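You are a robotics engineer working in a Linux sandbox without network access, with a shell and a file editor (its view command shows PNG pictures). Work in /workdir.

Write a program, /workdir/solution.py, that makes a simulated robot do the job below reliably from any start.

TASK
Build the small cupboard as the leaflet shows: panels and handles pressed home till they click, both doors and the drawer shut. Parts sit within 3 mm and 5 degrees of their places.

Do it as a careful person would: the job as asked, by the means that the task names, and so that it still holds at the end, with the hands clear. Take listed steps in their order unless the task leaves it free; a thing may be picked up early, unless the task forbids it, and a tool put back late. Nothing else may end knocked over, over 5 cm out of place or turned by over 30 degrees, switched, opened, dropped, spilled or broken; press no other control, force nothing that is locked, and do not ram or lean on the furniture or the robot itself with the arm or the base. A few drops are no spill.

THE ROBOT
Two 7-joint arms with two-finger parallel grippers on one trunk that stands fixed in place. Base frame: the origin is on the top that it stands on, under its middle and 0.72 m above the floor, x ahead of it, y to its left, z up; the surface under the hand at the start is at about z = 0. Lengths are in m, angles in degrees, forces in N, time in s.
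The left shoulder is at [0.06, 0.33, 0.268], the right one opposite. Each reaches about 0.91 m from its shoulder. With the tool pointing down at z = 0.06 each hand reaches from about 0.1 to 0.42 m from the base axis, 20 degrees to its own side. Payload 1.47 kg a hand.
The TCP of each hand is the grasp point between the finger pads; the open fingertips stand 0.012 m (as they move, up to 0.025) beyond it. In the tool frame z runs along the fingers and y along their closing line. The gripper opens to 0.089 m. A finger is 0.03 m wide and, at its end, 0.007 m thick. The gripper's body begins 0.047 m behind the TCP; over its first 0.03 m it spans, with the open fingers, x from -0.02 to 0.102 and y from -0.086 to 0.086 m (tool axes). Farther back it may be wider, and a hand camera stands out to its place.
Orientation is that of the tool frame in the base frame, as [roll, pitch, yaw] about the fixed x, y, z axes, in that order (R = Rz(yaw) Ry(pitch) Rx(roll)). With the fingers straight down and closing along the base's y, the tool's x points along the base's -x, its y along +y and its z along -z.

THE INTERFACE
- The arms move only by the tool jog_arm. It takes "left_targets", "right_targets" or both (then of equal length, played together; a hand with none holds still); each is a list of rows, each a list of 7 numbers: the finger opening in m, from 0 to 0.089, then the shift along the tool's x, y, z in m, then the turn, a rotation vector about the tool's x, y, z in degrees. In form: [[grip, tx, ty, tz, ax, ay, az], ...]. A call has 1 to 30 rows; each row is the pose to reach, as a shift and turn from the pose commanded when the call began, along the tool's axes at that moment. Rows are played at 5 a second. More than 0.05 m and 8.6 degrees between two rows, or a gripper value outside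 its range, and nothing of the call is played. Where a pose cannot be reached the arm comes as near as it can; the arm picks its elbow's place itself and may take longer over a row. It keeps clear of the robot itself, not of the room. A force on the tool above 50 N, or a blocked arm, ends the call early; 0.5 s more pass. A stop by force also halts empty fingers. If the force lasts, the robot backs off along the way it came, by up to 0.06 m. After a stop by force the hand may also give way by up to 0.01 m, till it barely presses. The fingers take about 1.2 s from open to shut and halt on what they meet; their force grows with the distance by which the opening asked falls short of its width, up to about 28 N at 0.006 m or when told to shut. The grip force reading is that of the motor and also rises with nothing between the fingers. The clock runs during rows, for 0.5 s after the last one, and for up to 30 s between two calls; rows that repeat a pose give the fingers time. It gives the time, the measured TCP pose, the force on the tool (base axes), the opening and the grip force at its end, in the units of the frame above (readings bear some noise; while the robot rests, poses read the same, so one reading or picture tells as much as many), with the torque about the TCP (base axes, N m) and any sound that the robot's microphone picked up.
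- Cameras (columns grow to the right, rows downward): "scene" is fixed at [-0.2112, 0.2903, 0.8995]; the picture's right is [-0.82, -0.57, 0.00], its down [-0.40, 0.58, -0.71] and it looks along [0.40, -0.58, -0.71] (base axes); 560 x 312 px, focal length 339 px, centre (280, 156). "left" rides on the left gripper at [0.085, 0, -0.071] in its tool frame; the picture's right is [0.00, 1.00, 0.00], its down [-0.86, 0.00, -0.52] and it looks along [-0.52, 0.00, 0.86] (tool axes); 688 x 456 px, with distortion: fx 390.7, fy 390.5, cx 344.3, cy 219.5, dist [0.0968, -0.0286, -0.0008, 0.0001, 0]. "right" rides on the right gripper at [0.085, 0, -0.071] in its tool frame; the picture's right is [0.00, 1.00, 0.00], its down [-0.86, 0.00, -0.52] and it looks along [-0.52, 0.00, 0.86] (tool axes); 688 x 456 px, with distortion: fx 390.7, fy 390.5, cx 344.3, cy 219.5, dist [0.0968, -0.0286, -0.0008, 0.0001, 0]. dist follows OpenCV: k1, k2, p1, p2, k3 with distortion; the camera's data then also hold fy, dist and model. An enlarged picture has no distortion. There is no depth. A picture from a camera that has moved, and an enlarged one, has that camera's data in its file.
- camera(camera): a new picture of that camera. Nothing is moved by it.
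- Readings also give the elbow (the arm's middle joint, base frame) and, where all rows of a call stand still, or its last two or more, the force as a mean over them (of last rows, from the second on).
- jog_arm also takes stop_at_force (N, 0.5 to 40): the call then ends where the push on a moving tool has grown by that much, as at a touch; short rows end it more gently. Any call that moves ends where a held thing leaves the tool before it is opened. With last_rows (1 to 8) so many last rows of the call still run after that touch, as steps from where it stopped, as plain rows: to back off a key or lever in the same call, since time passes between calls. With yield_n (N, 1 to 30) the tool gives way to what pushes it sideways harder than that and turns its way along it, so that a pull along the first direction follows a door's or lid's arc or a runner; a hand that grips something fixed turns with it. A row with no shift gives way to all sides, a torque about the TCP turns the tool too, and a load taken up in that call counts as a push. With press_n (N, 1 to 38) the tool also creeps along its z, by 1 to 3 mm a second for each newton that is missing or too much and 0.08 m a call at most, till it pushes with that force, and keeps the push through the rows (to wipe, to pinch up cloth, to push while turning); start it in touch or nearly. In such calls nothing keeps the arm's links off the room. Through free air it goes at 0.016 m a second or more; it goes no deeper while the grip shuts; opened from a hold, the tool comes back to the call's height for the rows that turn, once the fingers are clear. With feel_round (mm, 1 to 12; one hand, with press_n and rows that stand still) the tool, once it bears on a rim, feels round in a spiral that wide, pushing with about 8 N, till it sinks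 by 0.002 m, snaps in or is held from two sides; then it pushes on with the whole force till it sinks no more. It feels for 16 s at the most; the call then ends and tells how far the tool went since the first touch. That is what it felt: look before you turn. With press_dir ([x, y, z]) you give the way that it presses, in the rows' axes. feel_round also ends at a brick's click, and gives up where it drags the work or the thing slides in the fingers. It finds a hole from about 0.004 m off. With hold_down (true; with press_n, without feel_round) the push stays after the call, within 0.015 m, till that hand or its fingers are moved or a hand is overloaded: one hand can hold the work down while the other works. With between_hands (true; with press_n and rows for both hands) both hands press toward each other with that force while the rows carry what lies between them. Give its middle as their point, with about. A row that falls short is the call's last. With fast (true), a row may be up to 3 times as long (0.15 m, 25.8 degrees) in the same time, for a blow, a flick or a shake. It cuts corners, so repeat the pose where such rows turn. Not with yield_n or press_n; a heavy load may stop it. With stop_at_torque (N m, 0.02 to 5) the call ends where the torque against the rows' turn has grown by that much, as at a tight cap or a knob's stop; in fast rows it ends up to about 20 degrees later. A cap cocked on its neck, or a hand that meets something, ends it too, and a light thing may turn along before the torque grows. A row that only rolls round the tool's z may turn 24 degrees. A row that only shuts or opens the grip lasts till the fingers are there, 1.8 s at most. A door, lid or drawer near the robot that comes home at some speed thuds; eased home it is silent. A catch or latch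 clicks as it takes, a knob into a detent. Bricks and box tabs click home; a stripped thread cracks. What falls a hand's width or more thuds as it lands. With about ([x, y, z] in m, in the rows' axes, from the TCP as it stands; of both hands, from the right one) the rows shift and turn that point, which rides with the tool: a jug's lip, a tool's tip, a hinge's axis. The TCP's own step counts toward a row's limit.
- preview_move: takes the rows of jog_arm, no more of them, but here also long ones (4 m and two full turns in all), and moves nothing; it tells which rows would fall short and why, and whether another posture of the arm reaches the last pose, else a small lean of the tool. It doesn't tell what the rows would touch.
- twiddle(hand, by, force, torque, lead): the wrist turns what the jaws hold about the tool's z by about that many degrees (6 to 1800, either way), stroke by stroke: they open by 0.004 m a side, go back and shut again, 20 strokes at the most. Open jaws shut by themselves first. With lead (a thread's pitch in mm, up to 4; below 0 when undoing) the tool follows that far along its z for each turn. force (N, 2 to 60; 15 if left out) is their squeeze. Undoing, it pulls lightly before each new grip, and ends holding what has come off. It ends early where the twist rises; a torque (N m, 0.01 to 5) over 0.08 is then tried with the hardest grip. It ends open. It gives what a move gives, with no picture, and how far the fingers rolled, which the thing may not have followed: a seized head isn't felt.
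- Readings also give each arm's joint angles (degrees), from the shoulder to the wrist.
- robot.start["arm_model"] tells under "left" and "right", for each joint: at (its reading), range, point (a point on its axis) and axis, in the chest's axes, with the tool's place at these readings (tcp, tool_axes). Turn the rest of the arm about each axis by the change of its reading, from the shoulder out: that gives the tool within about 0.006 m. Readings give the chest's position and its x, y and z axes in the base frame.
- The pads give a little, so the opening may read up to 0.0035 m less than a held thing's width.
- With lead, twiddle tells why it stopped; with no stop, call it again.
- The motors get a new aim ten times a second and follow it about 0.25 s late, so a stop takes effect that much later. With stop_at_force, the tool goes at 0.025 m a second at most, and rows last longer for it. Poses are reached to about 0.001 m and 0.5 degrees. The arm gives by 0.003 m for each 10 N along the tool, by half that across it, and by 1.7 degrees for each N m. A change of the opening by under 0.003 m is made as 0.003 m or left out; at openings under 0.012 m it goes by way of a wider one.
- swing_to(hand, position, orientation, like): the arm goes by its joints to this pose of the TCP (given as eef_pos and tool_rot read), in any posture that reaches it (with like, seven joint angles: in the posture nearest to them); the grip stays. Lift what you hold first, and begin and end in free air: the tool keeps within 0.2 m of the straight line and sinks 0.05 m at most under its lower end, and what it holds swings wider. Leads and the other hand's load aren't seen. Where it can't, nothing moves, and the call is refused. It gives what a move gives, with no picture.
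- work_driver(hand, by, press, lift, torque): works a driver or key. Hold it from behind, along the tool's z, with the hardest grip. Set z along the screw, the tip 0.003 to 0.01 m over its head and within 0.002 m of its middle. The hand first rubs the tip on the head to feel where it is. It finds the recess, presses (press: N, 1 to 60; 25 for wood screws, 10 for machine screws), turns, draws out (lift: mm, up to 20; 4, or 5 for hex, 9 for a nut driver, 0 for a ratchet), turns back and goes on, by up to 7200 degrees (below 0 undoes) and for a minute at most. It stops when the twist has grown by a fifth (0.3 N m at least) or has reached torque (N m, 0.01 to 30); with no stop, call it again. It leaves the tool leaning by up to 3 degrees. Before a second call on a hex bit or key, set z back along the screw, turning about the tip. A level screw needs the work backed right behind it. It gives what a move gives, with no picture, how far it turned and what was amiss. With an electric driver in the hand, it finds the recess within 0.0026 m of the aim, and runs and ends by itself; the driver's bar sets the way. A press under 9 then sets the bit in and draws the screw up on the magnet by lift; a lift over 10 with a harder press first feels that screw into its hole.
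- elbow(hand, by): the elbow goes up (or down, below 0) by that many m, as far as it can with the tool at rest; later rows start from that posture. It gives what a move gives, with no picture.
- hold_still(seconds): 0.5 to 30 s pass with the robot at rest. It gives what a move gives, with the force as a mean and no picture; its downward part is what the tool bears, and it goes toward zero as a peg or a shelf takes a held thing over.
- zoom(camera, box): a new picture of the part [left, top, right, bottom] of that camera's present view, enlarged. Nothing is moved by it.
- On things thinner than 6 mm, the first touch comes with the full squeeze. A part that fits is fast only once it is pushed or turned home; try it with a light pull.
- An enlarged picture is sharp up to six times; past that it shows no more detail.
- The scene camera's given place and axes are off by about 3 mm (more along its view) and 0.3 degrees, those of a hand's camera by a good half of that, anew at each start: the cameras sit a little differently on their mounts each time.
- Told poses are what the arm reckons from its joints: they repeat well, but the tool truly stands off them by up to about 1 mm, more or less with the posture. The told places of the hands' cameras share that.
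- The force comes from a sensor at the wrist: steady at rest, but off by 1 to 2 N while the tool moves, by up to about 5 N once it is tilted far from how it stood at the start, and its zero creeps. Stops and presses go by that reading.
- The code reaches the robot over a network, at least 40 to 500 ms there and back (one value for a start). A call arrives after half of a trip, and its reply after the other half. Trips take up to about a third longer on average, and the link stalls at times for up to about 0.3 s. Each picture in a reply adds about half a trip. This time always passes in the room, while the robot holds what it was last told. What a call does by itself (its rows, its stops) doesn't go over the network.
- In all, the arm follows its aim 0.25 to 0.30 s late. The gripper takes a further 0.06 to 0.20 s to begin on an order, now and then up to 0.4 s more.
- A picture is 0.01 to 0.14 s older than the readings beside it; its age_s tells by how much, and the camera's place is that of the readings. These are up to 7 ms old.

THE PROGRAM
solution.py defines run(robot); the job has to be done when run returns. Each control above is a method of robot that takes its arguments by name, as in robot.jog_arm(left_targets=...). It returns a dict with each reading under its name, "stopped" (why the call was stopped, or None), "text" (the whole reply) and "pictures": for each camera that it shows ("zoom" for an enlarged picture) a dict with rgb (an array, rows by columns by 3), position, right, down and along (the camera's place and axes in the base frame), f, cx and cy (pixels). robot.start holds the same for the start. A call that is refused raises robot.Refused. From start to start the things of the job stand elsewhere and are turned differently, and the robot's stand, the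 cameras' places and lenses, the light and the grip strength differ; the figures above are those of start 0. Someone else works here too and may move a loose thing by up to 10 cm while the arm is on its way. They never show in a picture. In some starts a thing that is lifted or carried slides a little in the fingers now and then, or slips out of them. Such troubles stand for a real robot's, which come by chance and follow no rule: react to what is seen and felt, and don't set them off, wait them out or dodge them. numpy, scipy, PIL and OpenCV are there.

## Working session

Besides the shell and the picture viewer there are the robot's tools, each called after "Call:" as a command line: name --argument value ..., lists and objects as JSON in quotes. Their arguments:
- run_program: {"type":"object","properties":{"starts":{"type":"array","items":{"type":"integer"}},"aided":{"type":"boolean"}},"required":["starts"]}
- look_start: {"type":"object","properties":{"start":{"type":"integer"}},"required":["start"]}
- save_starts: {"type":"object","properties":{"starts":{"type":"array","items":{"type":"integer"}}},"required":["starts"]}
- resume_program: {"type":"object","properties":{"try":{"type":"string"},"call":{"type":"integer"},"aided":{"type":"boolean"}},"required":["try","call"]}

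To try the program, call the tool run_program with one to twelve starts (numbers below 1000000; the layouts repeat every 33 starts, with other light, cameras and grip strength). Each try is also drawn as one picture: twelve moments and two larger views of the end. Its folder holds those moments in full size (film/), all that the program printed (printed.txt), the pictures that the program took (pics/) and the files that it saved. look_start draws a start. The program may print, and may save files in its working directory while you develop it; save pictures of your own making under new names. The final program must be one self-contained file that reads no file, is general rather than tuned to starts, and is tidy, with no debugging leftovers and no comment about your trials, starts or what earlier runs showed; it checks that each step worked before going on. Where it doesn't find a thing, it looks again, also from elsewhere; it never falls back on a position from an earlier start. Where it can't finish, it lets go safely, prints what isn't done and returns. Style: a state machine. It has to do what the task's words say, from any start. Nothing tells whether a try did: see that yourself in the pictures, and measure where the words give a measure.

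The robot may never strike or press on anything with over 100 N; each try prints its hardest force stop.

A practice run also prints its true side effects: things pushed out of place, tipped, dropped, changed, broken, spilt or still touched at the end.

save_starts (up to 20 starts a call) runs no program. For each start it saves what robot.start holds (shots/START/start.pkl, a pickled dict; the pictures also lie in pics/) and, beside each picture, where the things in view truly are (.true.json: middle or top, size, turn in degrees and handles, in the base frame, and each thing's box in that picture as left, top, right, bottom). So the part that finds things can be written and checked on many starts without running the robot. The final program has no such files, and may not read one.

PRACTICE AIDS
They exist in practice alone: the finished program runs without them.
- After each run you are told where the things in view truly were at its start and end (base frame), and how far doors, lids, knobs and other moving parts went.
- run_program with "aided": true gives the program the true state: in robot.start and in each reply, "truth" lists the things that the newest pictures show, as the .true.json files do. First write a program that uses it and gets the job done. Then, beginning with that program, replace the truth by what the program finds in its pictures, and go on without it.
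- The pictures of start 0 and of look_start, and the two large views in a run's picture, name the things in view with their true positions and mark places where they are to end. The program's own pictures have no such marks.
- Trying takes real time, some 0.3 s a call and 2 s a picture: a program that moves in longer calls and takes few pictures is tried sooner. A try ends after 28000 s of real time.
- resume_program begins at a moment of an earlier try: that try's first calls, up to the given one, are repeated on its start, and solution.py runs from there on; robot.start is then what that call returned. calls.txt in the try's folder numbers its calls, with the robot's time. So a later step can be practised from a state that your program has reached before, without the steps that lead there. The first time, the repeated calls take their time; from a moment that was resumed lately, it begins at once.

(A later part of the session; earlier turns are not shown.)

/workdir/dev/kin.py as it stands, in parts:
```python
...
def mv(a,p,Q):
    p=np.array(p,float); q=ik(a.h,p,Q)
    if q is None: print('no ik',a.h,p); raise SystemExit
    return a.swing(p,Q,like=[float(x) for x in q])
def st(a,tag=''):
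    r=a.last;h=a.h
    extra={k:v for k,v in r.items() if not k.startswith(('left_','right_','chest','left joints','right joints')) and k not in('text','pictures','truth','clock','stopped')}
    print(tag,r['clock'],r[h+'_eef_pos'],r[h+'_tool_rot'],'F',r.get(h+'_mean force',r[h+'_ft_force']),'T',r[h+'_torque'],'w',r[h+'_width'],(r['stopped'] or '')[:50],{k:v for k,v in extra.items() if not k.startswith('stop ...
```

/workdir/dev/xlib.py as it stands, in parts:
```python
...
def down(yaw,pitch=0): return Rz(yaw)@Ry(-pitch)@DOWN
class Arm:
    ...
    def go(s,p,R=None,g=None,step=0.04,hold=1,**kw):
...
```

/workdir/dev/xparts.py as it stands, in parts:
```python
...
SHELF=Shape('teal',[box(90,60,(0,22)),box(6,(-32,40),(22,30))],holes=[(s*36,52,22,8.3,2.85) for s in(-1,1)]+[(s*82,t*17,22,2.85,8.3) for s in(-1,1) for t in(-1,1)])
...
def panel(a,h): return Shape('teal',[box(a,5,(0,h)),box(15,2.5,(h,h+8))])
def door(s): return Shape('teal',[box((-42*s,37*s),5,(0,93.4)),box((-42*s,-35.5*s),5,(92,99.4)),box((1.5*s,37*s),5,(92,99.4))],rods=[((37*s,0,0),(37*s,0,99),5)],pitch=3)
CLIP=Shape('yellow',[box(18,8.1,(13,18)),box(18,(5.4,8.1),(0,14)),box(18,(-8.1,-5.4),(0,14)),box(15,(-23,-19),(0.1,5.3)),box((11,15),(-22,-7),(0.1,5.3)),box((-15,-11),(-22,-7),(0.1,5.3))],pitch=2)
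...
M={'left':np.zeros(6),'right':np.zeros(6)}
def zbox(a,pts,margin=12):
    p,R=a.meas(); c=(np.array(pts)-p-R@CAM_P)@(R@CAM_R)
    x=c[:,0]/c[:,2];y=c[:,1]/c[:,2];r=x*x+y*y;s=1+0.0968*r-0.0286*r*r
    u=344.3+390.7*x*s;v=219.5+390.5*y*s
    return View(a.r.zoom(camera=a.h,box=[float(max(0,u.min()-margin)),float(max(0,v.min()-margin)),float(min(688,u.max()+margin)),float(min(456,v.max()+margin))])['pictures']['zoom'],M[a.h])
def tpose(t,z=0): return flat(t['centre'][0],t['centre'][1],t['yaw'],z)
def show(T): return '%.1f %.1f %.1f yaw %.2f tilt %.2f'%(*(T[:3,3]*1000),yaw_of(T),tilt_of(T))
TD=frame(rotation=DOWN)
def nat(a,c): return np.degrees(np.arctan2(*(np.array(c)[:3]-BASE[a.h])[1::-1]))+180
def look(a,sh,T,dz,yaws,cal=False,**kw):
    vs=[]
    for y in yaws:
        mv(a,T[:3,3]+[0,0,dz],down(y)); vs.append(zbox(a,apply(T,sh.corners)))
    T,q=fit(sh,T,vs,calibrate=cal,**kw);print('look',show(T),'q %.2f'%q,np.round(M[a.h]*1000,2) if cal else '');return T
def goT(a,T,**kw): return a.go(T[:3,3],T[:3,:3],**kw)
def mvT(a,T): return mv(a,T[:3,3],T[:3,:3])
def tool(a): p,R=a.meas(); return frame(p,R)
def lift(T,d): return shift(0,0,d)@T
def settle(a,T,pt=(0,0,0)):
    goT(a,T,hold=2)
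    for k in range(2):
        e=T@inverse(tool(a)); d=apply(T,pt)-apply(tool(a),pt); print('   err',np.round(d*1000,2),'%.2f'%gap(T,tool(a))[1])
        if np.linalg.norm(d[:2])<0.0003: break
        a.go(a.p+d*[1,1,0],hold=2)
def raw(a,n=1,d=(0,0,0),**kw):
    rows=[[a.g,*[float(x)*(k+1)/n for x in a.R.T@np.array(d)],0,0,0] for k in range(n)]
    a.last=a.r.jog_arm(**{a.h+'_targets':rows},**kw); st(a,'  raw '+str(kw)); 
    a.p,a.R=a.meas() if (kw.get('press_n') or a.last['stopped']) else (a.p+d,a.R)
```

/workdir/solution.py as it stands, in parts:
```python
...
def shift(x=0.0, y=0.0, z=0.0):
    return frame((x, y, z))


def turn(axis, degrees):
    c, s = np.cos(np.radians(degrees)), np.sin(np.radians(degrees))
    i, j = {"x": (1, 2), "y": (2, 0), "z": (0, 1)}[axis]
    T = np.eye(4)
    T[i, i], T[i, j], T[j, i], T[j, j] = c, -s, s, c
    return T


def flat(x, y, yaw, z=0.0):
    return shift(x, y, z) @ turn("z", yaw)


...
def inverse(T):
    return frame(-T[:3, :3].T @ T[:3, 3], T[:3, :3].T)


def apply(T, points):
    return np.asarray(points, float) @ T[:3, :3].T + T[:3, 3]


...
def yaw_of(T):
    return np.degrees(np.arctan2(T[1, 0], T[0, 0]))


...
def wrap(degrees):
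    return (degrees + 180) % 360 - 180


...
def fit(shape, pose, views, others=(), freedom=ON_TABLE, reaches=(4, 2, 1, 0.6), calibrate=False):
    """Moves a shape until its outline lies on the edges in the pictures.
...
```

```bash
cd /workdir; cat dev/xlib.py dev/kin.py dev/xparts.py dev/x6.py; cat runs/009_start40/calls.txt | tail -30
```

```text
import numpy as np, cv2, json, pickle
from scipy.spatial.transform import Rotation as Rot
def Rz(a): return Rot.from_euler('z',a,degrees=True).as_matrix()
def Rx(a): return Rot.from_euler('x',a,degrees=True).as_matrix()
def Ry(a): return Rot.from_euler('y',a,degrees=True).as_matrix()
DOWN=np.diag([-1.,1,-1])
CAM_P=np.array([0.085,0,-0.071]); CAM_R=np.array([[0,1,0],[-0.8558,0,-0.5173],[-0.5173,0,0.8558]]).T
def down(yaw,pitch=0): return Rz(yaw)@Ry(-pitch)@DOWN
class Arm:
    def __init__(s,robot,h):
        s.r=robot;s.h=h;s.last=robot.start;s.p,s.R=s.meas();s.g=0.089
    def meas(s):
        return np.array(s.last[s.h+'_eef_pos']),Rot.from_euler('xyz',s.last[s.h+'_tool_rot'],degrees=True).as_matrix()
    def rows(s,poses,g):
        return [[g,*(s.R.T@(p-s.p)),*Rot.from_matrix(s.R.T@R).as_rotvec(degrees=True)] for p,R in poses]
    def go(s,p,R=None,g=None,step=0.04,hold=1,**kw):
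        p=np.array(p,float);R=s.R if R is None else R; g=s.g if g is None else g
        p0,R0=s.p,s.R
        rv=Rot.from_matrix(R0.T@R).as_rotvec()
        n=int(max(1,np.ceil(np.linalg.norm(p-p0)/step),np.ceil(np.degrees(np.linalg.norm(rv))/8)))
        poses=[(p0+(p-p0)*k/n,R0@Rot.from_rotvec(rv*k/n).as_matrix()) for k in range(1,n+1)]+[(p,R)]*hold
        while poses:
            part,poses=poses[:18],poses[18:]
            s.last=s.r.jog_arm(**{s.h+'_targets':[[float(x) for x in r] for r in s.rows(part,g)]},**kw)
            s.p,s.R=part[-1];s.g=g
            if s.last['stopped']:
                print("STOP",s.last["stopped"][:60]); s.p,s.R=s.meas(); break
        m,Rm=s.meas()
        if np.linalg.norm(m-s.p)>0.004: print('off',s.h,m-s.p)
        return s.last
    def swing(s,p,R,like=None):
        kw={} if like is None else {'like':like}
        s.last=s.r.swing_to(hand=s.h,position=[float(x) for x in p],orientation=[float(x) for x in Rot.from_matrix(R).as_euler('xyz',degrees=True)],**kw)
        s.p,s.R=np.array(p,float),R
        return s.last
    def campose(s,target,dist,yaw,tilt):
        # camera looks at target from direction yaw, tilt from vertical
        R=down(yaw,tilt-31.15); Rc=R@CAM_R
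        return np.array(target)-Rc[:,2]*dist-R@CAM_P,R
    def zoom(s,pt,k,up=0):
        p,R=s.meas(); c=(R@CAM_R).T@(np.array(pt)-p-R@CAM_P)
        u=344.3+390.7*c[0]/c[2];v=219.5+390.5*c[1]/c[2]
        w,h=344/k,228/k
        u=min(max(u,w),688-w);v=min(max(v,h),456-h)
        return s.r.zoom(camera=s.h,box=[float(u-w),float(v-h),float(u+w),float(v+h)])
def local(t,v):
    return np.array(t['centre'])+Rz(t['yaw'])@np.array(v)
BASE={'left':np.array([0.06,0.33,0.268]),'right':np.array([0.06,-0.33,0.268])}
SIGN={'left':np.array([-1,1,-1,1,-1,1,-1.]),'right':np.ones(7)}
LINKS=np.array([[0,0,0],[0,0,0],[0,0,.293],[.0525,0,0],[-.0775,0,.3425],[0,0,0],[-.076,0,.097],[0,0,.1498]])
QLO=np.array([-175,-116,-175,-3,-175,-95,-175.]);QHI=np.array([175,118,175,181,175,178,175.])
def fk(h,q):
    p=BASE[h].copy();R=np.eye(3);P=[];A=[]
    for j,a in enumerate(np.radians(q*SIGN[h])):
        p=p+R@LINKS[j];P.append(p);c,s=np.cos(a),np.sin(a)
        A.append(R[:,1 if j%2 else 2]*SIGN[h][j])
        R=R@(np.array([[c,0,s],[0,1,0],[-s,0,c]]) if j%2 else np.array([[c,-s,0],[s,c,0],[0,0,1]]))
    return p+R@LINKS[7],R@np.diag([-1.,-1,1]),np.array(P),np.array(A)
def ik(h,p,R,q0=None,q3=0):
    if q0 is None:
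        w=p-R[:,2]*0.2468-BASE[h]; a=np.degrees(np.arctan2(w[1],w[0]))
        q=np.array([a,0,q3,110,0,70,0.])*SIGN[h]
        _,R0,_,_=fk(h,q); d=R0.T@R; q[6]=np.degrees(np.arctan2(d[1,0]-d[0,1],d[0,0]+d[1,1]))*SIGN[h][6]
    else: q=np.array(q0,float); q[2]=q3*SIGN[h][2]
    for it in range(60):
        t,Rt,P,A=fk(h,q); e=np.r_[p-t,0.2*Rot.from_matrix(R@Rt.T).as_rotvec()]
        if np.linalg.norm(e)<2e-5: q[6]=(q[6]+180)%360-180; return q
        J=np.vstack([np.cross(A,t-P).T,0.2*A.T]);J[:,2]=0
        dq=J.T@np.linalg.solve(J@J.T+1e-4*np.eye(6),e); dq*=min(1,0.4/np.abs(dq).max()); q=q+np.degrees(dq)
    return None
def J(a): return np.array(a.last[a.h+'_joint angles'])
def mv(a,p,Q):
    p=np.array(p,float); q=ik(a.h,p,Q)
    if q is None: print('no ik',a.h,p); raise SystemExit
    return a.swing(p,Q,like=[float(x) for x in q])
def st(a,tag=''):
    r=a.last;h=a.h
    extra={k:v for k,v in r.items() if not k.startswith(('left_','right_','chest','left joints','right joints')) and k not in('text','pictures','truth','clock','stopped')}
    print(tag,r['clock'],r[h+'_eef_pos'],r[h+'_tool_rot'],'F',r.get(h+'_mean force',r[h+'_ft_force']),'T',r[h+'_torque'],'w',r[h+'_width'],(r['stopped'] or '')[:50],{k:v for k,v in extra.items() if not k.startswith('stopped')} or '')
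PLINTH=Shape('teal',[box(90,60,(0,22))],holes=[(s*56,52,22,8.3,2.85) for s in(-1,1)]+[(s*82,t*28,22,2.85,8.3) for s in(-1,1) for t in(-1,1)]+[(s*80,-53,22,3.3,3.3) for s in(-1,1)])
SHELF=Shape('teal',[box(90,60,(0,22)),box(6,(-32,40),(22,30))],holes=[(s*36,52,22,8.3,2.85) for s in(-1,1)]+[(s*82,t*17,22,2.85,8.3) for s in(-1,1) for t in(-1,1)])
TOP=Shape('teal',[box(90,60,(0,14))])
def panel(a,h): return Shape('teal',[box(a,5,(0,h)),box(15,2.5,(h,h+8))])
def door(s): return Shape('teal',[box((-42*s,37*s),5,(0,93.4)),box((-42*s,-35.5*s),5,(92,99.4)),box((1.5*s,37*s),5,(92,99.4))],rods=[((37*s,0,0),(37*s,0,99),5)],pitch=3)
CLIP=Shape('yellow',[box(18,8.1,(13,18)),box(18,(5.4,8.1),(0,14)),box(18,(-8.1,-5.4),(0,14)),box(15,(-23,-19),(0.1,5.3)),box((11,15),(-22,-7),(0.1,5.3)),box((-15,-11),(-22,-7),(0.1,5.3))],pitch=2)
DRAWER=Shape('teal',[box(76,(-45,52.2),(0,54),3),box(87,(-52.2,-44.2),(0,54.3))])
M={'left':np.zeros(6),'right':np.zeros(6)}
def zbox(a,pts,margin=12):
    p,R=a.meas(); c=(np.array(pts)-p-R@CAM_P)@(R@CAM_R)
    x=c[:,0]/c[:,2];y=c[:,1]/c[:,2];r=x*x+y*y;s=1+0.0968*r-0.0286*r*r
    u=344.3+390.7*x*s;v=219.5+390.5*y*s
    return View(a.r.zoom(camera=a.h,box=[float(max(0,u.min()-margin)),float(max(0,v.min()-margin)),float(min(688,u.max()+margin)),float(min(456,v.max()+margin))])['pictures']['zoom'],M[a.h])
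def tpose(t,z=0): return flat(t['centre'][0],t['centre'][1],t['yaw'],z)
def show(T): return '%.1f %.1f %.1f yaw %.2f tilt %.2f'%(*(T[:3,3]*1000),yaw_of(T),tilt_of(T))
TD=frame(rotation=DOWN)
def nat(a,c): return np.degrees(np.arctan2(*(np.array(c)[:3]-BASE[a.h])[1::-1]))+180
def look(a,sh,T,dz,yaws,cal=False,**kw):
    vs=[]
    for y in yaws:
        mv(a,T[:3,3]+[0,0,dz],down(y)); vs.append(zbox(a,apply(T,sh.corners)))
    T,q=fit(sh,T,vs,calibrate=cal,**kw);print('look',show(T),'q %.2f'%q,np.round(M[a.h]*1000,2) if cal else '');return T
def goT(a,T,**kw): return a.go(T[:3,3],T[:3,:3],**kw)
def mvT(a,T): return mv(a,T[:3,3],T[:3,:3])
def tool(a): p,R=a.meas(); return frame(p,R)
def lift(T,d): return shift(0,0,d)@T
def settle(a,T,pt=(0,0,0)):
    goT(a,T,hold=2)
    for k in range(2):
        e=T@inverse(tool(a)); d=apply(T,pt)-apply(tool(a),pt); print('   err',np.round(d*1000,2),'%.2f'%gap(T,tool(a))[1])
        if np.linalg.norm(d[:2])<0.0003: break
        a.go(a.p+d*[1,1,0],hold=2)
def raw(a,n=1,d=(0,0,0),**kw):
    rows=[[a.g,*[float(x)*(k+1)/n for x in a.R.T@np.array(d)],0,0,0] for k in range(n)]
    a.last=a.r.jog_arm(**{a.h+'_targets':rows},**kw); st(a,'  raw '+str(kw)); 
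    a.p,a.R=a.meas() if (kw.get('press_n') or a.last['stopped']) else (a.p+d,a.R)
def run(robot):
    by={}
    for t in robot.start['truth']: by.setdefault(t['name'],[]).append(t)
    L,R=Arm(robot,'left'),Arm(robot,'right')
    mv(R,[0.3,-0.45,0.3],down(180)); mv(L,[0.35,0.3,0.3],down(180))
    P=tpose(by['small cupboard plinth'][0]); n=nat(L,P[:3,3])
    P=look(L,PLINTH,P,0.18,[n-135,n-45,n+45,n+135],cal=True)
    for g in (0.089,0.06,0.035,0.02,0.0):
        if g==0.089: mvT(L,P@shift(0,0,0.07)@turn('z',90)@TD)
        goT(L,P@shift(0,0,0.055)@turn('z',90)@TD,g=g,hold=6); raw(L,5,(0,0,-0.03),stop_at_force=3); L.go(L.p+[0,0,0.015],L.R)
    L.go(L.p+[0,0,0.15],g=0.089)
    jobs=[(by['tall back panel'][0],panel(87,100),0,flat(0,.052,0,.022),.1),(by['tall side panel'][0],panel(45.5,100),90,flat(.082,0,90,.022),.1),(by['tall side panel'][1],panel(45.5,100),90,flat(-.082,0,90,.022),.1),
          (by['right small pink door'][0],door(1),0,flat(.043,-.053,0,.022),.1),(by['left small pink door'][0],door(-1),0,flat(-.043,-.053,0,.022),.1)]
    for k,(t,sh,dy,seat,h) in enumerate(jobs):
        print('=====',t['name'])
        T=tpose(t,0.016)@turn('z',dy)
        mvT(L,lift(tool(L),max(0,0.28-L.p[2])))
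        T=look(L,sh,T,0.21,[yaw_of(T)-90])
        G=shift(0,0,h-0.012)@TD
        mvT(L,lift(T@G,0.1)); goT(L,lift(T@G,0.06),g=0.035,hold=3); settle(L,T@G)
        L.go(L.p,g=0.0,hold=1);st(L,'grip'); G=inverse(T)@tool(L); print(np.round(G[:3,3]*1000,2)); G=shift(G[0,3],0,G[2,3])@TD
        L.go(L.p+[0,0,0.14]);st(L,'lift')
        goal=P@seat@G
        mvT(L,lift(goal,0.14));st(L,'moved')
        goT(L,lift(goal,0.02)); settle(L,lift(goal,0.012),inverse(G)[:3,3])
        print('seat z',goal[2,3])
        raw(L,4,(0,0,-0.02),stop_at_force=5)
        for f in range(3):
            raw(L,3,(0,0,-0.006),stop_at_force=10)
        L.go(L.p+[0,0,0.002],hold=2);st(L,'back')
        L.go(L.p,g=0.035,hold=2);st(L,'open')
        L.go(L.p+[0,0,0.1],g=0.035);L.go(L.p,g=0.089)
        P=look(L,PLINTH,P,0.24,[nat(L,P[:3,3])])
115 179.5 s jog_arm
116 180.8 s jog_arm
117 182.6 s jog_arm
118 184.1 s jog_arm
119 185.9 s jog_arm
120 187.5 s swing_to
121 187.6 s zoom
122 188.7 s swing_to
123 190.7 s swing_to
124 190.8 s zoom
125 193.5 s swing_to
126 195.1 s jog_arm
127 196.6 s jog_arm
128 198.2 s jog_arm
129 199.9 s jog_arm
130 201.6 s swing_to
131 203.3 s jog_arm
132 204.5 s jog_arm
133 205.8 s jog_arm
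134 207.0 s jog_arm
135 208.6 s jog_arm
136 209.9 s jog_arm
137 211.3 s jog_arm
138 212.7 s jog_arm
139 213.9 s jog_arm
140 215.6 s jog_arm
141 217.1 s jog_arm
142 218.9 s jog_arm
143 220.3 s swing_to
144 220.4 s zoom
```

```bash
cd /workdir
cat dev/stats.py dev/layouts.py; python3 dev/stats.py
```

```text
import sys; sys.path.insert(0,'dev')
from layouts import truth
import numpy as np
for s in list(range(36))+[66]:
    T=truth(s); out=f'{s:2d} '
    for n,k in [('small cupboard plinth','P'),('small cupboard shelf','S'),('small cupboard top','T'),('small drawer','D'),('carrying handle','C'),('door handle','h'),('low side panel','ls'),('tall back panel','tb')]:
        for t in T:
            if t['name']==n:
                c=np.array(t['centre'][:2]); dl=np.linalg.norm(c-[.06,.33]); dr=np.linalg.norm(c-[.06,-.33])
                if k=='P': out+=f"P({c[0]:.2f},{c[1]:+.2f},{t['yaw']:+4.0f}) L{dl:.2f} R{dr:.2f} | "
                elif k in('ls','tb'): out+=f'{k} {dl:.2f} '
                else: out+=f"{k} {dr:.2f}"+(f"(L{dl:.2f})" if dr<0.2 else '')+(f" t{t['tilt']}" if (k=='C' and t['tilt']!=97) or (k!='C' and t['tilt']) else '')+' '
    print(out)
import json, pickle, numpy as np, cv2
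def truth(s):
    T={}
    for c in ['scene','right','left']:
        th=json.load(open(f'shots/{s}/pics/000_{c}.true.json'))['things']
        for t in th:
            T[(t['name'],tuple(t['centre']))]=t
    return list(T.values())
if __name__=='__main__':
  ims=[]
  for s in list(range(36)):
    T=truth(s)
    d=pickle.load(open(f'shots/{s}/start.pkl','rb'))
    im=np.full((330,400,3),255,np.uint8)
    P=lambda x,y:(int(200-y*200),int(230-x*200))
    cv2.putText(im,str(s),(5,20),0,0.6,(0,0,0),2)
    cv2.circle(im,P(0,0),4,(0,0,0),-1)
    for y in(.33,-.33): cv2.circle(im,P(0.06,y),10,(0,0,0),1)
    for h in ['left','right']: cv2.drawMarker(im,P(*d[h+'_eef_pos'][:2]),(0,0,255) if h=='left' else (255,0,0))
    cv2.drawMarker(im,P(*d['pictures']['scene']['position'][:2]),(0,150,0),cv2.MARKER_DIAMOND)
    for t in T:
        a=np.radians(t['yaw']);u=np.array([np.cos(a),np.sin(a)]);v=np.array([-u[1],u[0]]);c=np.array(t['centre'][:2]);sx,sy=t['size'][:2]
        pts=np.array([P(*(c+u*i*sx/2+v*j*sy/2)) for i,j in[(1,1),(1,-1),(-1,-1),(-1,1)]])
        col={'small cupboard plinth':(0,0,255),'small cupboard shelf':(0,160,0),'small cupboard top':(255,0,0),'small drawer':(200,200,0)}.get(t['name'],(0,150,255) if 'handle' in t['name'] else (90,90,90))
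        cv2.polylines(im,[pts],True,col,1)
        if t['size'][1]>0.1: cv2.line(im,P(*c),P(*(c-v*sy/2)),col,2)
    ims.append(im)
    print(s,len(T),d['left_eef_pos'],d['right_eef_pos'],d['chest position'],d['pictures']['scene']['position'], sorted(set(t['name'] for t in T if 'door' in t['name'] and 'handle' not in t['name'])))
  for k in range(3):
    cv2.imwrite(f'dev/lay{k}.png',np.vstack([np.hstack(ims[k*12+r*4:k*12+r*4+4]) for r in range(3)]))
 0 P(0.32,-0.31,+137) L0.69 R0.26 | S 0.26 T 0.41 D 0.65 C 0.50 h 0.48 h 0.50 ls 0.30 ls 0.41 tb 0.50 
 1 P(0.34,-0.25, +34) L0.65 R0.29 | S 0.20(L0.84) T 0.32 D 0.55 C 0.51 h 0.41 h 0.47 ls 0.26 ls 0.38 tb 0.43 
 2 P(0.35,+0.12,-179) L0.36 R0.54 | S 0.21 T 0.46 D 0.49 C 0.38 h 0.19(L0.79) h 0.17(L0.73) ls 0.18 ls 0.21 tb 0.40 
 3 P(0.23,-0.33,+163) L0.68 R0.17 | S 0.23 T 0.41 D 0.56 C 0.44 h 0.44 h 0.31 ls 0.36 ls 0.48 tb 0.50 
 4 P(0.24,+0.13, -90) L0.27 R0.49 | S 0.27 T 0.41 D 0.41 C 0.23 h 0.27 h 0.14(L0.64) ls 0.17 ls 0.17 tb 0.38 
 5 P(0.25,-0.07, -69) L0.45 R0.32 | S 0.46 T 0.35 D 0.37 C 0.22 h 0.14(L0.56) h 0.14(L0.70) ls 0.15 ls 0.24 tb 0.37 
 6 P(0.42,-0.25,-155) L0.68 R0.37 | S 0.19(L0.84) T 0.43 D 0.60 C 0.44 h 0.50 h 0.40 ls 0.29 ls 0.41 tb 0.44 
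 7 P(0.28,+0.10,+173) L0.31 R0.49 | S 0.24 T 0.41 D 0.53 C 0.14(L0.68) h 0.41 h 0.33 ls 0.22 ls 0.19 tb 0.41 
 8 P(0.31,-0.06, -30) L0.46 R0.37 | S 0.25 T 0.42 D 0.52 C 0.16(L0.82) h 0.23 h 0.20(L0.54) ls 0.16 ls 0.25 tb 0.38 
 9 P(0.28,-0.27, +14) L0.64 R0.23 | S 0.20 T 0.33 D 0.54 C 0.58 h 0.21 h 0.39 ls 0.33 ls 0.45 tb 0.44 
10 P(0.22,-0.19, +52) L0.54 R0.21 | S 0.21 T 0.39 D 0.59 C 0.31 h 0.42 h 0.39 tb 0.44 
11 P(0.38,-0.28,-116) L0.69 R0.32 | S 0.46 T 0.38 D 0.65 C 0.55 h 0.20(L0.81) h 0.16(L0.82) ls 0.29 ls 0.42 tb 0.42 
12 P(0.29,-0.09,+177) L0.48 R0.33 | T 0.38 D 0.49 C 0.33 h 0.12(L0.77) ls 0.21 ls 0.29 tb 0.44 
13 P(0.24,+0.10,-164) L0.29 R0.47 | S 0.28 T 0.53 D 0.41 C 0.17(L0.78) h 0.13(L0.57) h 0.12(L0.63) ls 0.24 ls 0.20 tb 0.42 
14 P(0.22,-0.04,+165) L0.40 R0.34 | S 0.24 T 0.39 D 0.54 C 0.22 h 0.41 h 0.14(L0.53) ls 0.14 ls 0.23 tb 0.36 
15 P(0.41,-0.28,  -1) L0.70 R0.36 | S 0.24 T 0.41 D 0.58 C 0.46 h 0.17(L0.62) h 0.32 ls 0.26 ls 0.35 tb 0.47 
16 P(0.25,-0.29,  +3) L0.65 R0.20 | S 0.23 T 0.41 D 0.60 C 0.45 h 0.38 h 0.55 tb 0.41 
17 P(0.46,-0.14, -80) L0.62 R0.44 | S 0.18(L0.67) T 0.38 D 0.51 C 0.28 h 0.16(L0.82) h 0.21 ls 0.18 ls 0.30 tb 0.35 
18 P(0.26,-0.30, -97) L0.66 R0.20 | S 0.19(L0.83) T 0.37 D 0.61 C 0.50 h 0.35 h 0.49 ls 0.22 ls 0.29 tb 0.44 
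19 P(0.20,-0.19, -68) L0.54 R0.20 | S 0.17(L0.78) T 0.36 D 0.49 C 0.37 h 0.53 h 0.58 ls 0.21 ls 0.33 tb 0.36 
20 P(0.31,-0.25, -39) L0.63 R0.27 | S 0.26 T 0.42 D 0.57 C 0.35 h 0.15(L0.80) h 0.43 tb 0.54 
21 P(0.19,-0.01,  -1) L0.37 R0.34 | S 0.31 T 0.41 D 0.51 C 0.18(L0.50) h 0.14(L0.76) ls 0.14 ls 0.20 tb 0.37 
22 P(0.45,+0.08, +91) L0.46 R0.56 | S 0.34 T 0.40 D 0.48 C 0.21 h 0.35 ls 0.14 ls 0.19 tb 0.37 
23 P(0.37,-0.29, +57) L0.69 R0.31 | S 0.22 T 0.41 D 0.58 C 0.47 h 0.62 h 0.39 ls 0.26 ls 0.38 tb 0.43 
24 P(0.17,+0.01, +18) L0.34 R0.36 | S 0.21 T 0.43 D 0.52 C 0.25 h 0.22 h 0.28 ls 0.17 ls 0.25 tb 0.40 
25 P(0.41,+0.09,-161) L0.42 R0.55 | S 0.31 T 0.45 D 0.45 C 0.21 h 0.22 h 0.17(L0.68) ls 0.28 ls 0.18 tb 0.40 
26 P(0.21,-0.00,-153) L0.36 R0.36 | S 0.26 T 0.47 D 0.43 C 0.12(L0.75) h 0.16(L0.56) h 0.23 ls 0.13 ls 0.19 tb 0.36 
27 P(0.30,-0.31, +83) L0.68 R0.24 | S 0.27 T 0.41 D 0.50 C 0.39 h 0.51 h 0.46 ls 0.33 ls 0.45 tb 0.46 
28 P(0.38,-0.04,  +8) L0.49 R0.44 | S 0.20(L0.56) T 0.37 D 0.40 C 0.22 h 0.31 h 0.11(L0.74) ls 0.14 ls 0.21 tb 0.37 
29 P(0.28,-0.31, +34) L0.68 R0.23 | S 0.25 T 0.34 D 0.60 C 0.47 h 0.39 h 0.30 ls 0.29 ls 0.41 tb 0.42 
30 P(0.20,+0.09,-146) L0.28 R0.44 | S 0.29 T 0.58 D 0.54 C 0.30 ls 0.17 ls 0.13 tb 0.35 
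31 P(0.33,+0.15,  -3) L0.32 R0.55 | S 0.37 T 0.48 D 0.40 C 0.15(L0.52) h 0.41 ls 0.21 ls 0.15 tb 0.38 
32 P(0.21,+0.09, +77) L0.28 R0.45 | S 0.19(L0.50) T 0.44 D 0.54 C 0.25 h 0.33 h 0.28 ls 0.22 ls 0.18 tb 0.41 
33 P(0.32,-0.31,+137) L0.69 R0.26 | S 0.26 T 0.41 D 0.65 C 0.50 h 0.48 h 0.50 ls 0.30 ls 0.41 tb 0.50 
34 P(0.34,-0.25, +34) L0.65 R0.29 | S 0.20(L0.84) T 0.32 D 0.55 C 0.51 h 0.47 ls 0.26 ls 0.38 tb 0.43 
35 P(0.35,+0.12,-179) L0.36 R0.54 | S 0.21 T 0.46 D 0.49 C 0.38 h 0.19(L0.79) h 0.17(L0.73) ls 0.18 ls 0.21 tb 0.40 
66 P(0.32,-0.31,+137) L0.69 R0.26 | S 0.26 T 0.41 D 0.65 C 0.50 h 0.48 h 0.50 ls 0.30 ls 0.41 tb 0.50 
```

View /workdir/dev/lay0.png

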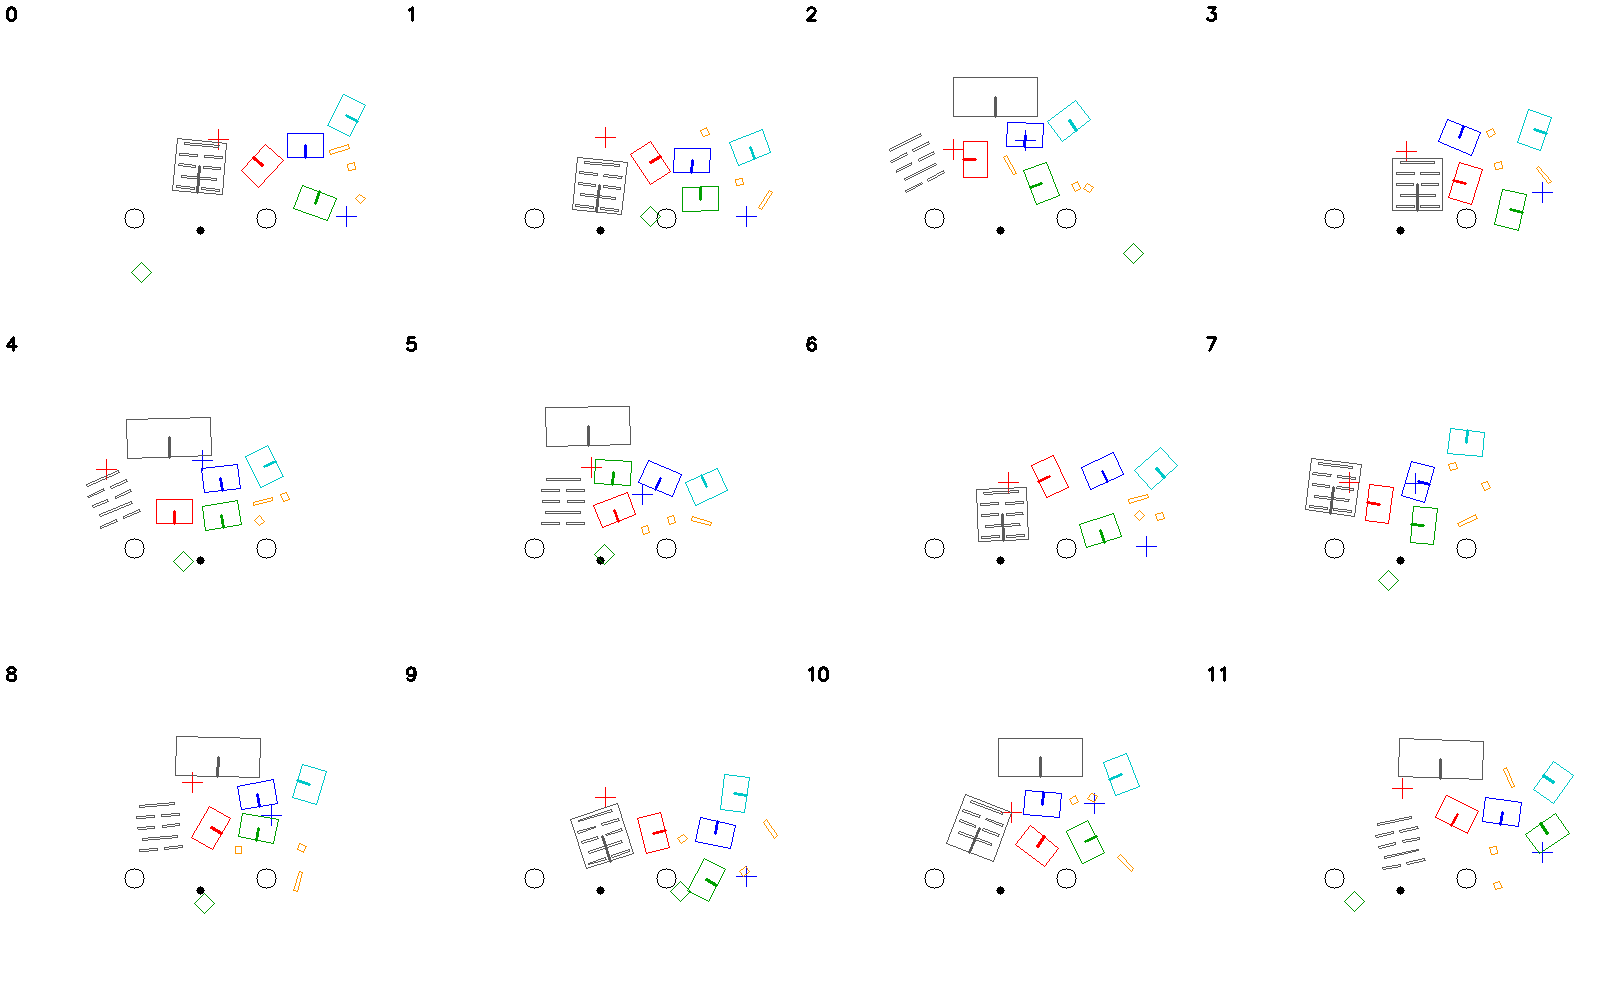

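```bash
cd /workdir; cat > dev/x7.py <<'E'
def truths(robot):
    by={}
    for t in robot.camera(camera='scene')['truth']: by.setdefault(t['name'],[]).append(t)
    return by
def seen(robot,name,cam):
    for t in robot.camera(camera=cam)['truth']:
        if name in t['name']: print('   truth',t['name'],t['centre'],t['yaw'],t['tilt'])
def press(a,n,rows=8,**kw): raw(a,rows,(0,0,0),press_n=n,**kw)
SEATS=[(panel(87,100),flat(0,.052,0,.022)),(panel(45.5,100),flat(.082,0,90,.022)),(panel(45.5,100),flat(-.082,0,90,.022)),(door(1),flat(.043,-.053,0,.022)),(door(-1),flat(-.043,-.053,0,.022))]
def run(robot):
    L,R=Arm(robot,'left'),Arm(robot,'right')
    M['left'][:]=np.array([-0.43,0.2,2.84,-2.18,2.82,1.95])/1000
    by=truths(robot)
    for k,v in by.items(): print(k,[(t['centre'],t['yaw'],t['tilt']) for t in v])
    P=flat(.2785,.1032,172.7)
    L.go(L.p,g=0.0)
    mvT(L,P@shift(0,.052,0.2)@TD); goT(L,P@shift(0,.052,0.160)@TD)
    raw(L,3,(0,0,-0.01),stop_at_force=3)
    for n in (10,15,20,30,38):
        press(L,n,6)
        if 'heard' in L.last: break
    L.go(L.p+[0,0,0.15]); L.go(L.p,g=0.089); mv(L,[0.3,0.45,0.3],down(180))
    S=tpose(by['small cupboard shelf'][0]); n=nat(R,S[:3,3])
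    S=look(R,SHELF,S,0.18,[n-135,n-45,n+45,n+135],cal=True)
    for k,t in enumerate(by['door handle']):
        print('==== clip',k)
        mvT(R,lift(tool(R),max(0,0.25-R.p[2])))
        C=tpose(t)@shift(0,0.008,0)
        C=look(R,CLIP,C,0.1,[yaw_of(C)+90,yaw_of(C)+180 if abs(wrap(yaw_of(C)+180-nat(R,C[:3,3])))<90 else yaw_of(C)])
        G=shift(0,0,0.007+0.025)@TD
        mvT(R,lift(C@G,0.08)); goT(R,lift(C@G,0.04),g=0.045,hold=3); settle(R,C@G)
        R.go(R.p,g=0.0,hold=1);st(R,'grip'); G=inverse(C)@tool(R); print(np.round(G[:3,3]*1000,2)); G=shift(G[0,3],0,G[2,3])@TD
        R.go(R.p+[0,0,0.22]);st(R,'lift')
        s=(1,-1)[k]
        D=P@flat(.043*s,-.053,0,.022)
        goal=D@shift(-.017*s,0,0.0934+0.005-0.018)@G
        mvT(R,lift(goal,0.08));st(R,'moved')
        v=zbox(R,apply(D,door(s).corners)); D2,q=fit(door(s),D,[v],[(sh,P@T) for j,(sh,T) in enumerate(SEATS) if j!=3+k]); print('door',show(D),'|',show(D2),q)
        goT(R,lift(goal,0.03)); settle(R,lift(goal,0.022))
        print('seat z',goal[2,3])
        raw(R,5,(0,0,-0.026),stop_at_force=3)
        for n in (6,10,15,20,30):
            press(R,n,6)
            if 'heard' in R.last: break
        R.go(R.p,g=0.04,hold=2);st(R,'open')
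        R.go(R.p+[0,0,0.1],g=0.04);R.go(R.p,g=0.089); seen(robot,'door','right')
    print('==== shelf')
    mvT(R,lift(tool(R),max(0,0.3-R.p[2])))
    S=look(R,SHELF,S,0.18,[nat(R,S[:3,3])])
    G=shift(0,0,0.023+0.025)@turn('z',90)@TD
    mvT(R,lift(S@G,0.08)); goT(R,lift(S@G,0.04),g=0.035,hold=3); settle(R,S@G)
    R.go(R.p,g=0.0,hold=1);st(R,'grip'); G=inverse(S)@tool(R); print(np.round(G[:3,3]*1000,2)); G=shift(0,G[1,3],G[2,3])@turn('z',90)@TD
    R.go(R.p+[0,0,0.2],hold=3);st(R,'lift'); robot.camera(camera='right')
    goal=P@shift(0,0,0.122)@G
    mvT(R,lift(goal,0.08));st(R,'moved'); seen(robot,'shelf','right')
    goT(R,lift(goal,0.02)); settle(R,lift(goal,0.012))
    print('seat z',goal[2,3])
    raw(R,4,(0,0,-0.016),stop_at_force=4)
    for n in (6,10,15,20,30,38):
        press(R,n,6)
    R.go(R.p,g=0.04,hold=2);st(R,'open')
    R.go(R.p+[0,0,0.1],g=0.04);R.go(R.p,g=0.089); seen(robot,'shelf','right')
E
cat dev/xlib.py dev/kin.py src/0[123]*.py dev/xparts.py dev/x7.py > solution.py
```

```text
(no output)
```

Call:
resume_program --try "009_start40" --call 143 --aided true

```text
start 40: the program ran to its end; ended at 383 s after 100 calls; force stops 0; side effects: none; picture: runs/010_start40/film.png
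truly, at the start (base frame, m): small cupboard plinth middle [0.279, 0.104, 0.014], turned 173.0 degrees; left small pink door middle [0.371, 0.396, 0.065], turned -97.0 degrees; right small pink door middle [0.357, 0.273, 0.065], turned -97.0 degrees; small drawer middle [0.586, -0.331, 0.027], turned 84.0 degrees; tall back panel middle [0.473, 0.322, 0.066], turned -97.0 degrees; tall side panel middle [0.426, 0.39, 0.066], turned 173.0 degrees; tall side panel middle [0.411, 0.266, 0.066], turned 173.0 degrees; door handle middle [0.467, -0.264, 0.009], turned -69.0 degrees; door handle middle [0.371, -0.429, 0.009], turned -155.0 degrees; small cupboard shelf middle [0.174, -0.118, 0.015], turned 175.0 degrees; low back panel middle [0.309, 0.341, 0.044], turned -97.0 degrees; low side panel middle [0.262, 0.409, 0.044], turned 173.0 degrees; low side panel middle [0.247, 0.286, 0.044], turned 173.0 degrees; small cupboard top middle [0.392, -0.09, 0.016], turned -15.0 degrees; carrying handle middle [0.197, -0.338, 0.008], turned 115.0 degrees; packing insert middle [0.364, 0.334, 0.014], turned -97.0 degrees
truly, at the end (base frame, m): small cupboard plinth middle [0.282, 0.111, 0.014], turned 173.0 degrees; left small pink door middle [0.331, 0.159, 0.071], turned 172.0 degrees; right small pink door middle [0.246, 0.169, 0.071], turned 173.0 degrees; small drawer middle [0.586, -0.331, 0.027], turned 84.0 degrees; tall back panel middle [0.275, 0.059, 0.072], turned 173.0 degrees; tall side panel middle [0.2, 0.121, 0.072], turned 173.0 degrees; tall side panel middle [0.363, 0.1, 0.072], turned 173.0 degrees; door handle middle [0.266, 0.174, 0.116], turned 173.0 degrees; door handle middle [0.441, -0.445, 0.009], turned -151.0 degrees; small cupboard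 shelf middle [0.282, 0.111, 0.14], turned 173.0 degrees; low back panel middle [0.308, 0.341, 0.044], turned -97.0 degrees; low side panel middle [0.261, 0.409, 0.044], turned 173.0 degrees; low side panel middle [0.246, 0.286, 0.044], turned 173.0 degrees; small cupboard top middle [0.392, -0.09, 0.016], turned -15.0 degrees; carrying handle middle [0.197, -0.338, 0.008], turned 115.0 degrees; packing insert middle [0.362, 0.335, 0.014], turned -97.0 degrees
1, 14.14] T [-0.1, 0.14, -0.04] w 0.0  
  raw {'press_n': 20} 334.4 [0.3107, 0.1575, 0.1391] [-179.1, -0.1, -7.3] F [-1.79, -0.6, 18.83] T [-0.07, 0.14, -0.05] w 0.0  
  raw {'press_n': 30} 336.2 [0.3111, 0.1609, 0.1391] [-178.5, -0.1, -7.2] F [-3.86, -0.23, 27.71] T [-0.05, 0.16, -0.05] w 0.0  
open 338.9 [0.3112, 0.1607, 0.1387] [-178.5, -0.1, -7.2] F [0.29, 0.11, 0.63] T [-0.05, 0.0, 0.01] w 0.04  
off right [-0.0005 -0.0055 -0.0219]
off right [-0.0005 -0.0055 -0.0222]
   truth left small pink door [0.328, 0.151, 0.071] 173.0 0
   truth right small pink door [0.242, 0.162, 0.071] 173.0 0
   truth door handle [0.263, 0.167, 0.115] 173.0 10
   truth door handle [0.441, -0.445, 0.009] -151.0 0
==== shelf
look 173.1 -119.0 0.0 yaw 174.84 tilt 0.00 q 0.85 
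   err [0.   0.38 0.3 ] 0.15
   err [ 0.3  -0.42  0.2 ] 0.15
grip 354.2 [0.173, -0.1194, 0.048] [179.9, -0.1, 85.0] F [0.08, -0.41, 0.52] T [0.06, -0.04, -0.02] w 0.012  
[ 0.07  0.38 48.  ]
lift 356.5 [0.1734, -0.119, 0.2479] [179.9, -0.1, 84.9] F [-0.13, -0.44, -0.88] T [0.03, -0.05, 0.0] w 0.012  
moved 358.6 [0.2785, 0.1036, 0.2497] [179.9, 0.1, 82.8] F [0.4, -0.2, -0.7] T [0.05, 0.06, -0.01] w 0.012  
   truth small cupboard shelf [0.28, 0.104, 0.217] 173.0 0
   err [0.15 0.32 0.4 ] 0.17
   err [0.15 0.42 0.3 ] 0.17
seat z 0.16999999999999998
  raw {'stop_at_force': 4} 365.1 [0.278, 0.1037, 0.176] [179.9, 0.2, 82.8] F [0.0, -0.4, -1.6] T [0.03, 0.01, 0.02] w 0.012 stopped in row 4 (right hand): the force on the to 
  raw {'press_n': 6} 367.0 [0.2781, 0.104, 0.176] [179.9, 0.3, 82.9] F [-2.89, -3.11, 4.33] T [-0.15, 0.08, 0.01] w 0.012  
  raw {'press_n': 10} 368.9 [0.2788, 0.1043, 0.1746] [-179.8, -0.2, 82.8] F [-2.16, -3.18, 7.08] T [0.09, 0.26, 0.02] w 0.012  
  raw {'press_n': 15} 370.7 [0.2796, 0.1056, 0.1738] [180.0, -0.6, 82.9] F [-2.74, -4.58, 12.3] T [0.17, 0.26, 0.04] w 0.012  
  raw {'press_n': 20} 372.6 [0.2795, 0.1057, 0.1737] [179.9, -0.7, 82.9] F [-3.18, -6.47, 17.71] T [0.09, 0.18, 0.05] w 0.012  
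  raw {'press_n': 30} 374.4 [0.2796, 0.1058, 0.1736] [179.8, -0.7, 82.9] F [-5.31, -10.22, 27.35] T [-0.12, 0.26, 0.04] w 0.012  
  raw {'press_n': 38} 376.3 [0.2809, 0.1087, 0.1727] [179.5, -1.3, 82.9] F [-4.18, -7.83, 34.24] T [-0.17, 0.18, 0.03] w 0.012  
open 379.0 [0.2809, 0.1086, 0.173] [179.5, -1.0, 82.9] F [0.29, -0.12, 0.29] T [0.01, 0.03, 0.0] w 0.0395  
off right [-0.0009 -0.0034 -0.0249]
off right [-0.0009 -0.0033 -0.0251]
   truth small cupboard shelf [0.282, 0.111, 0.14] 173.0 2
```

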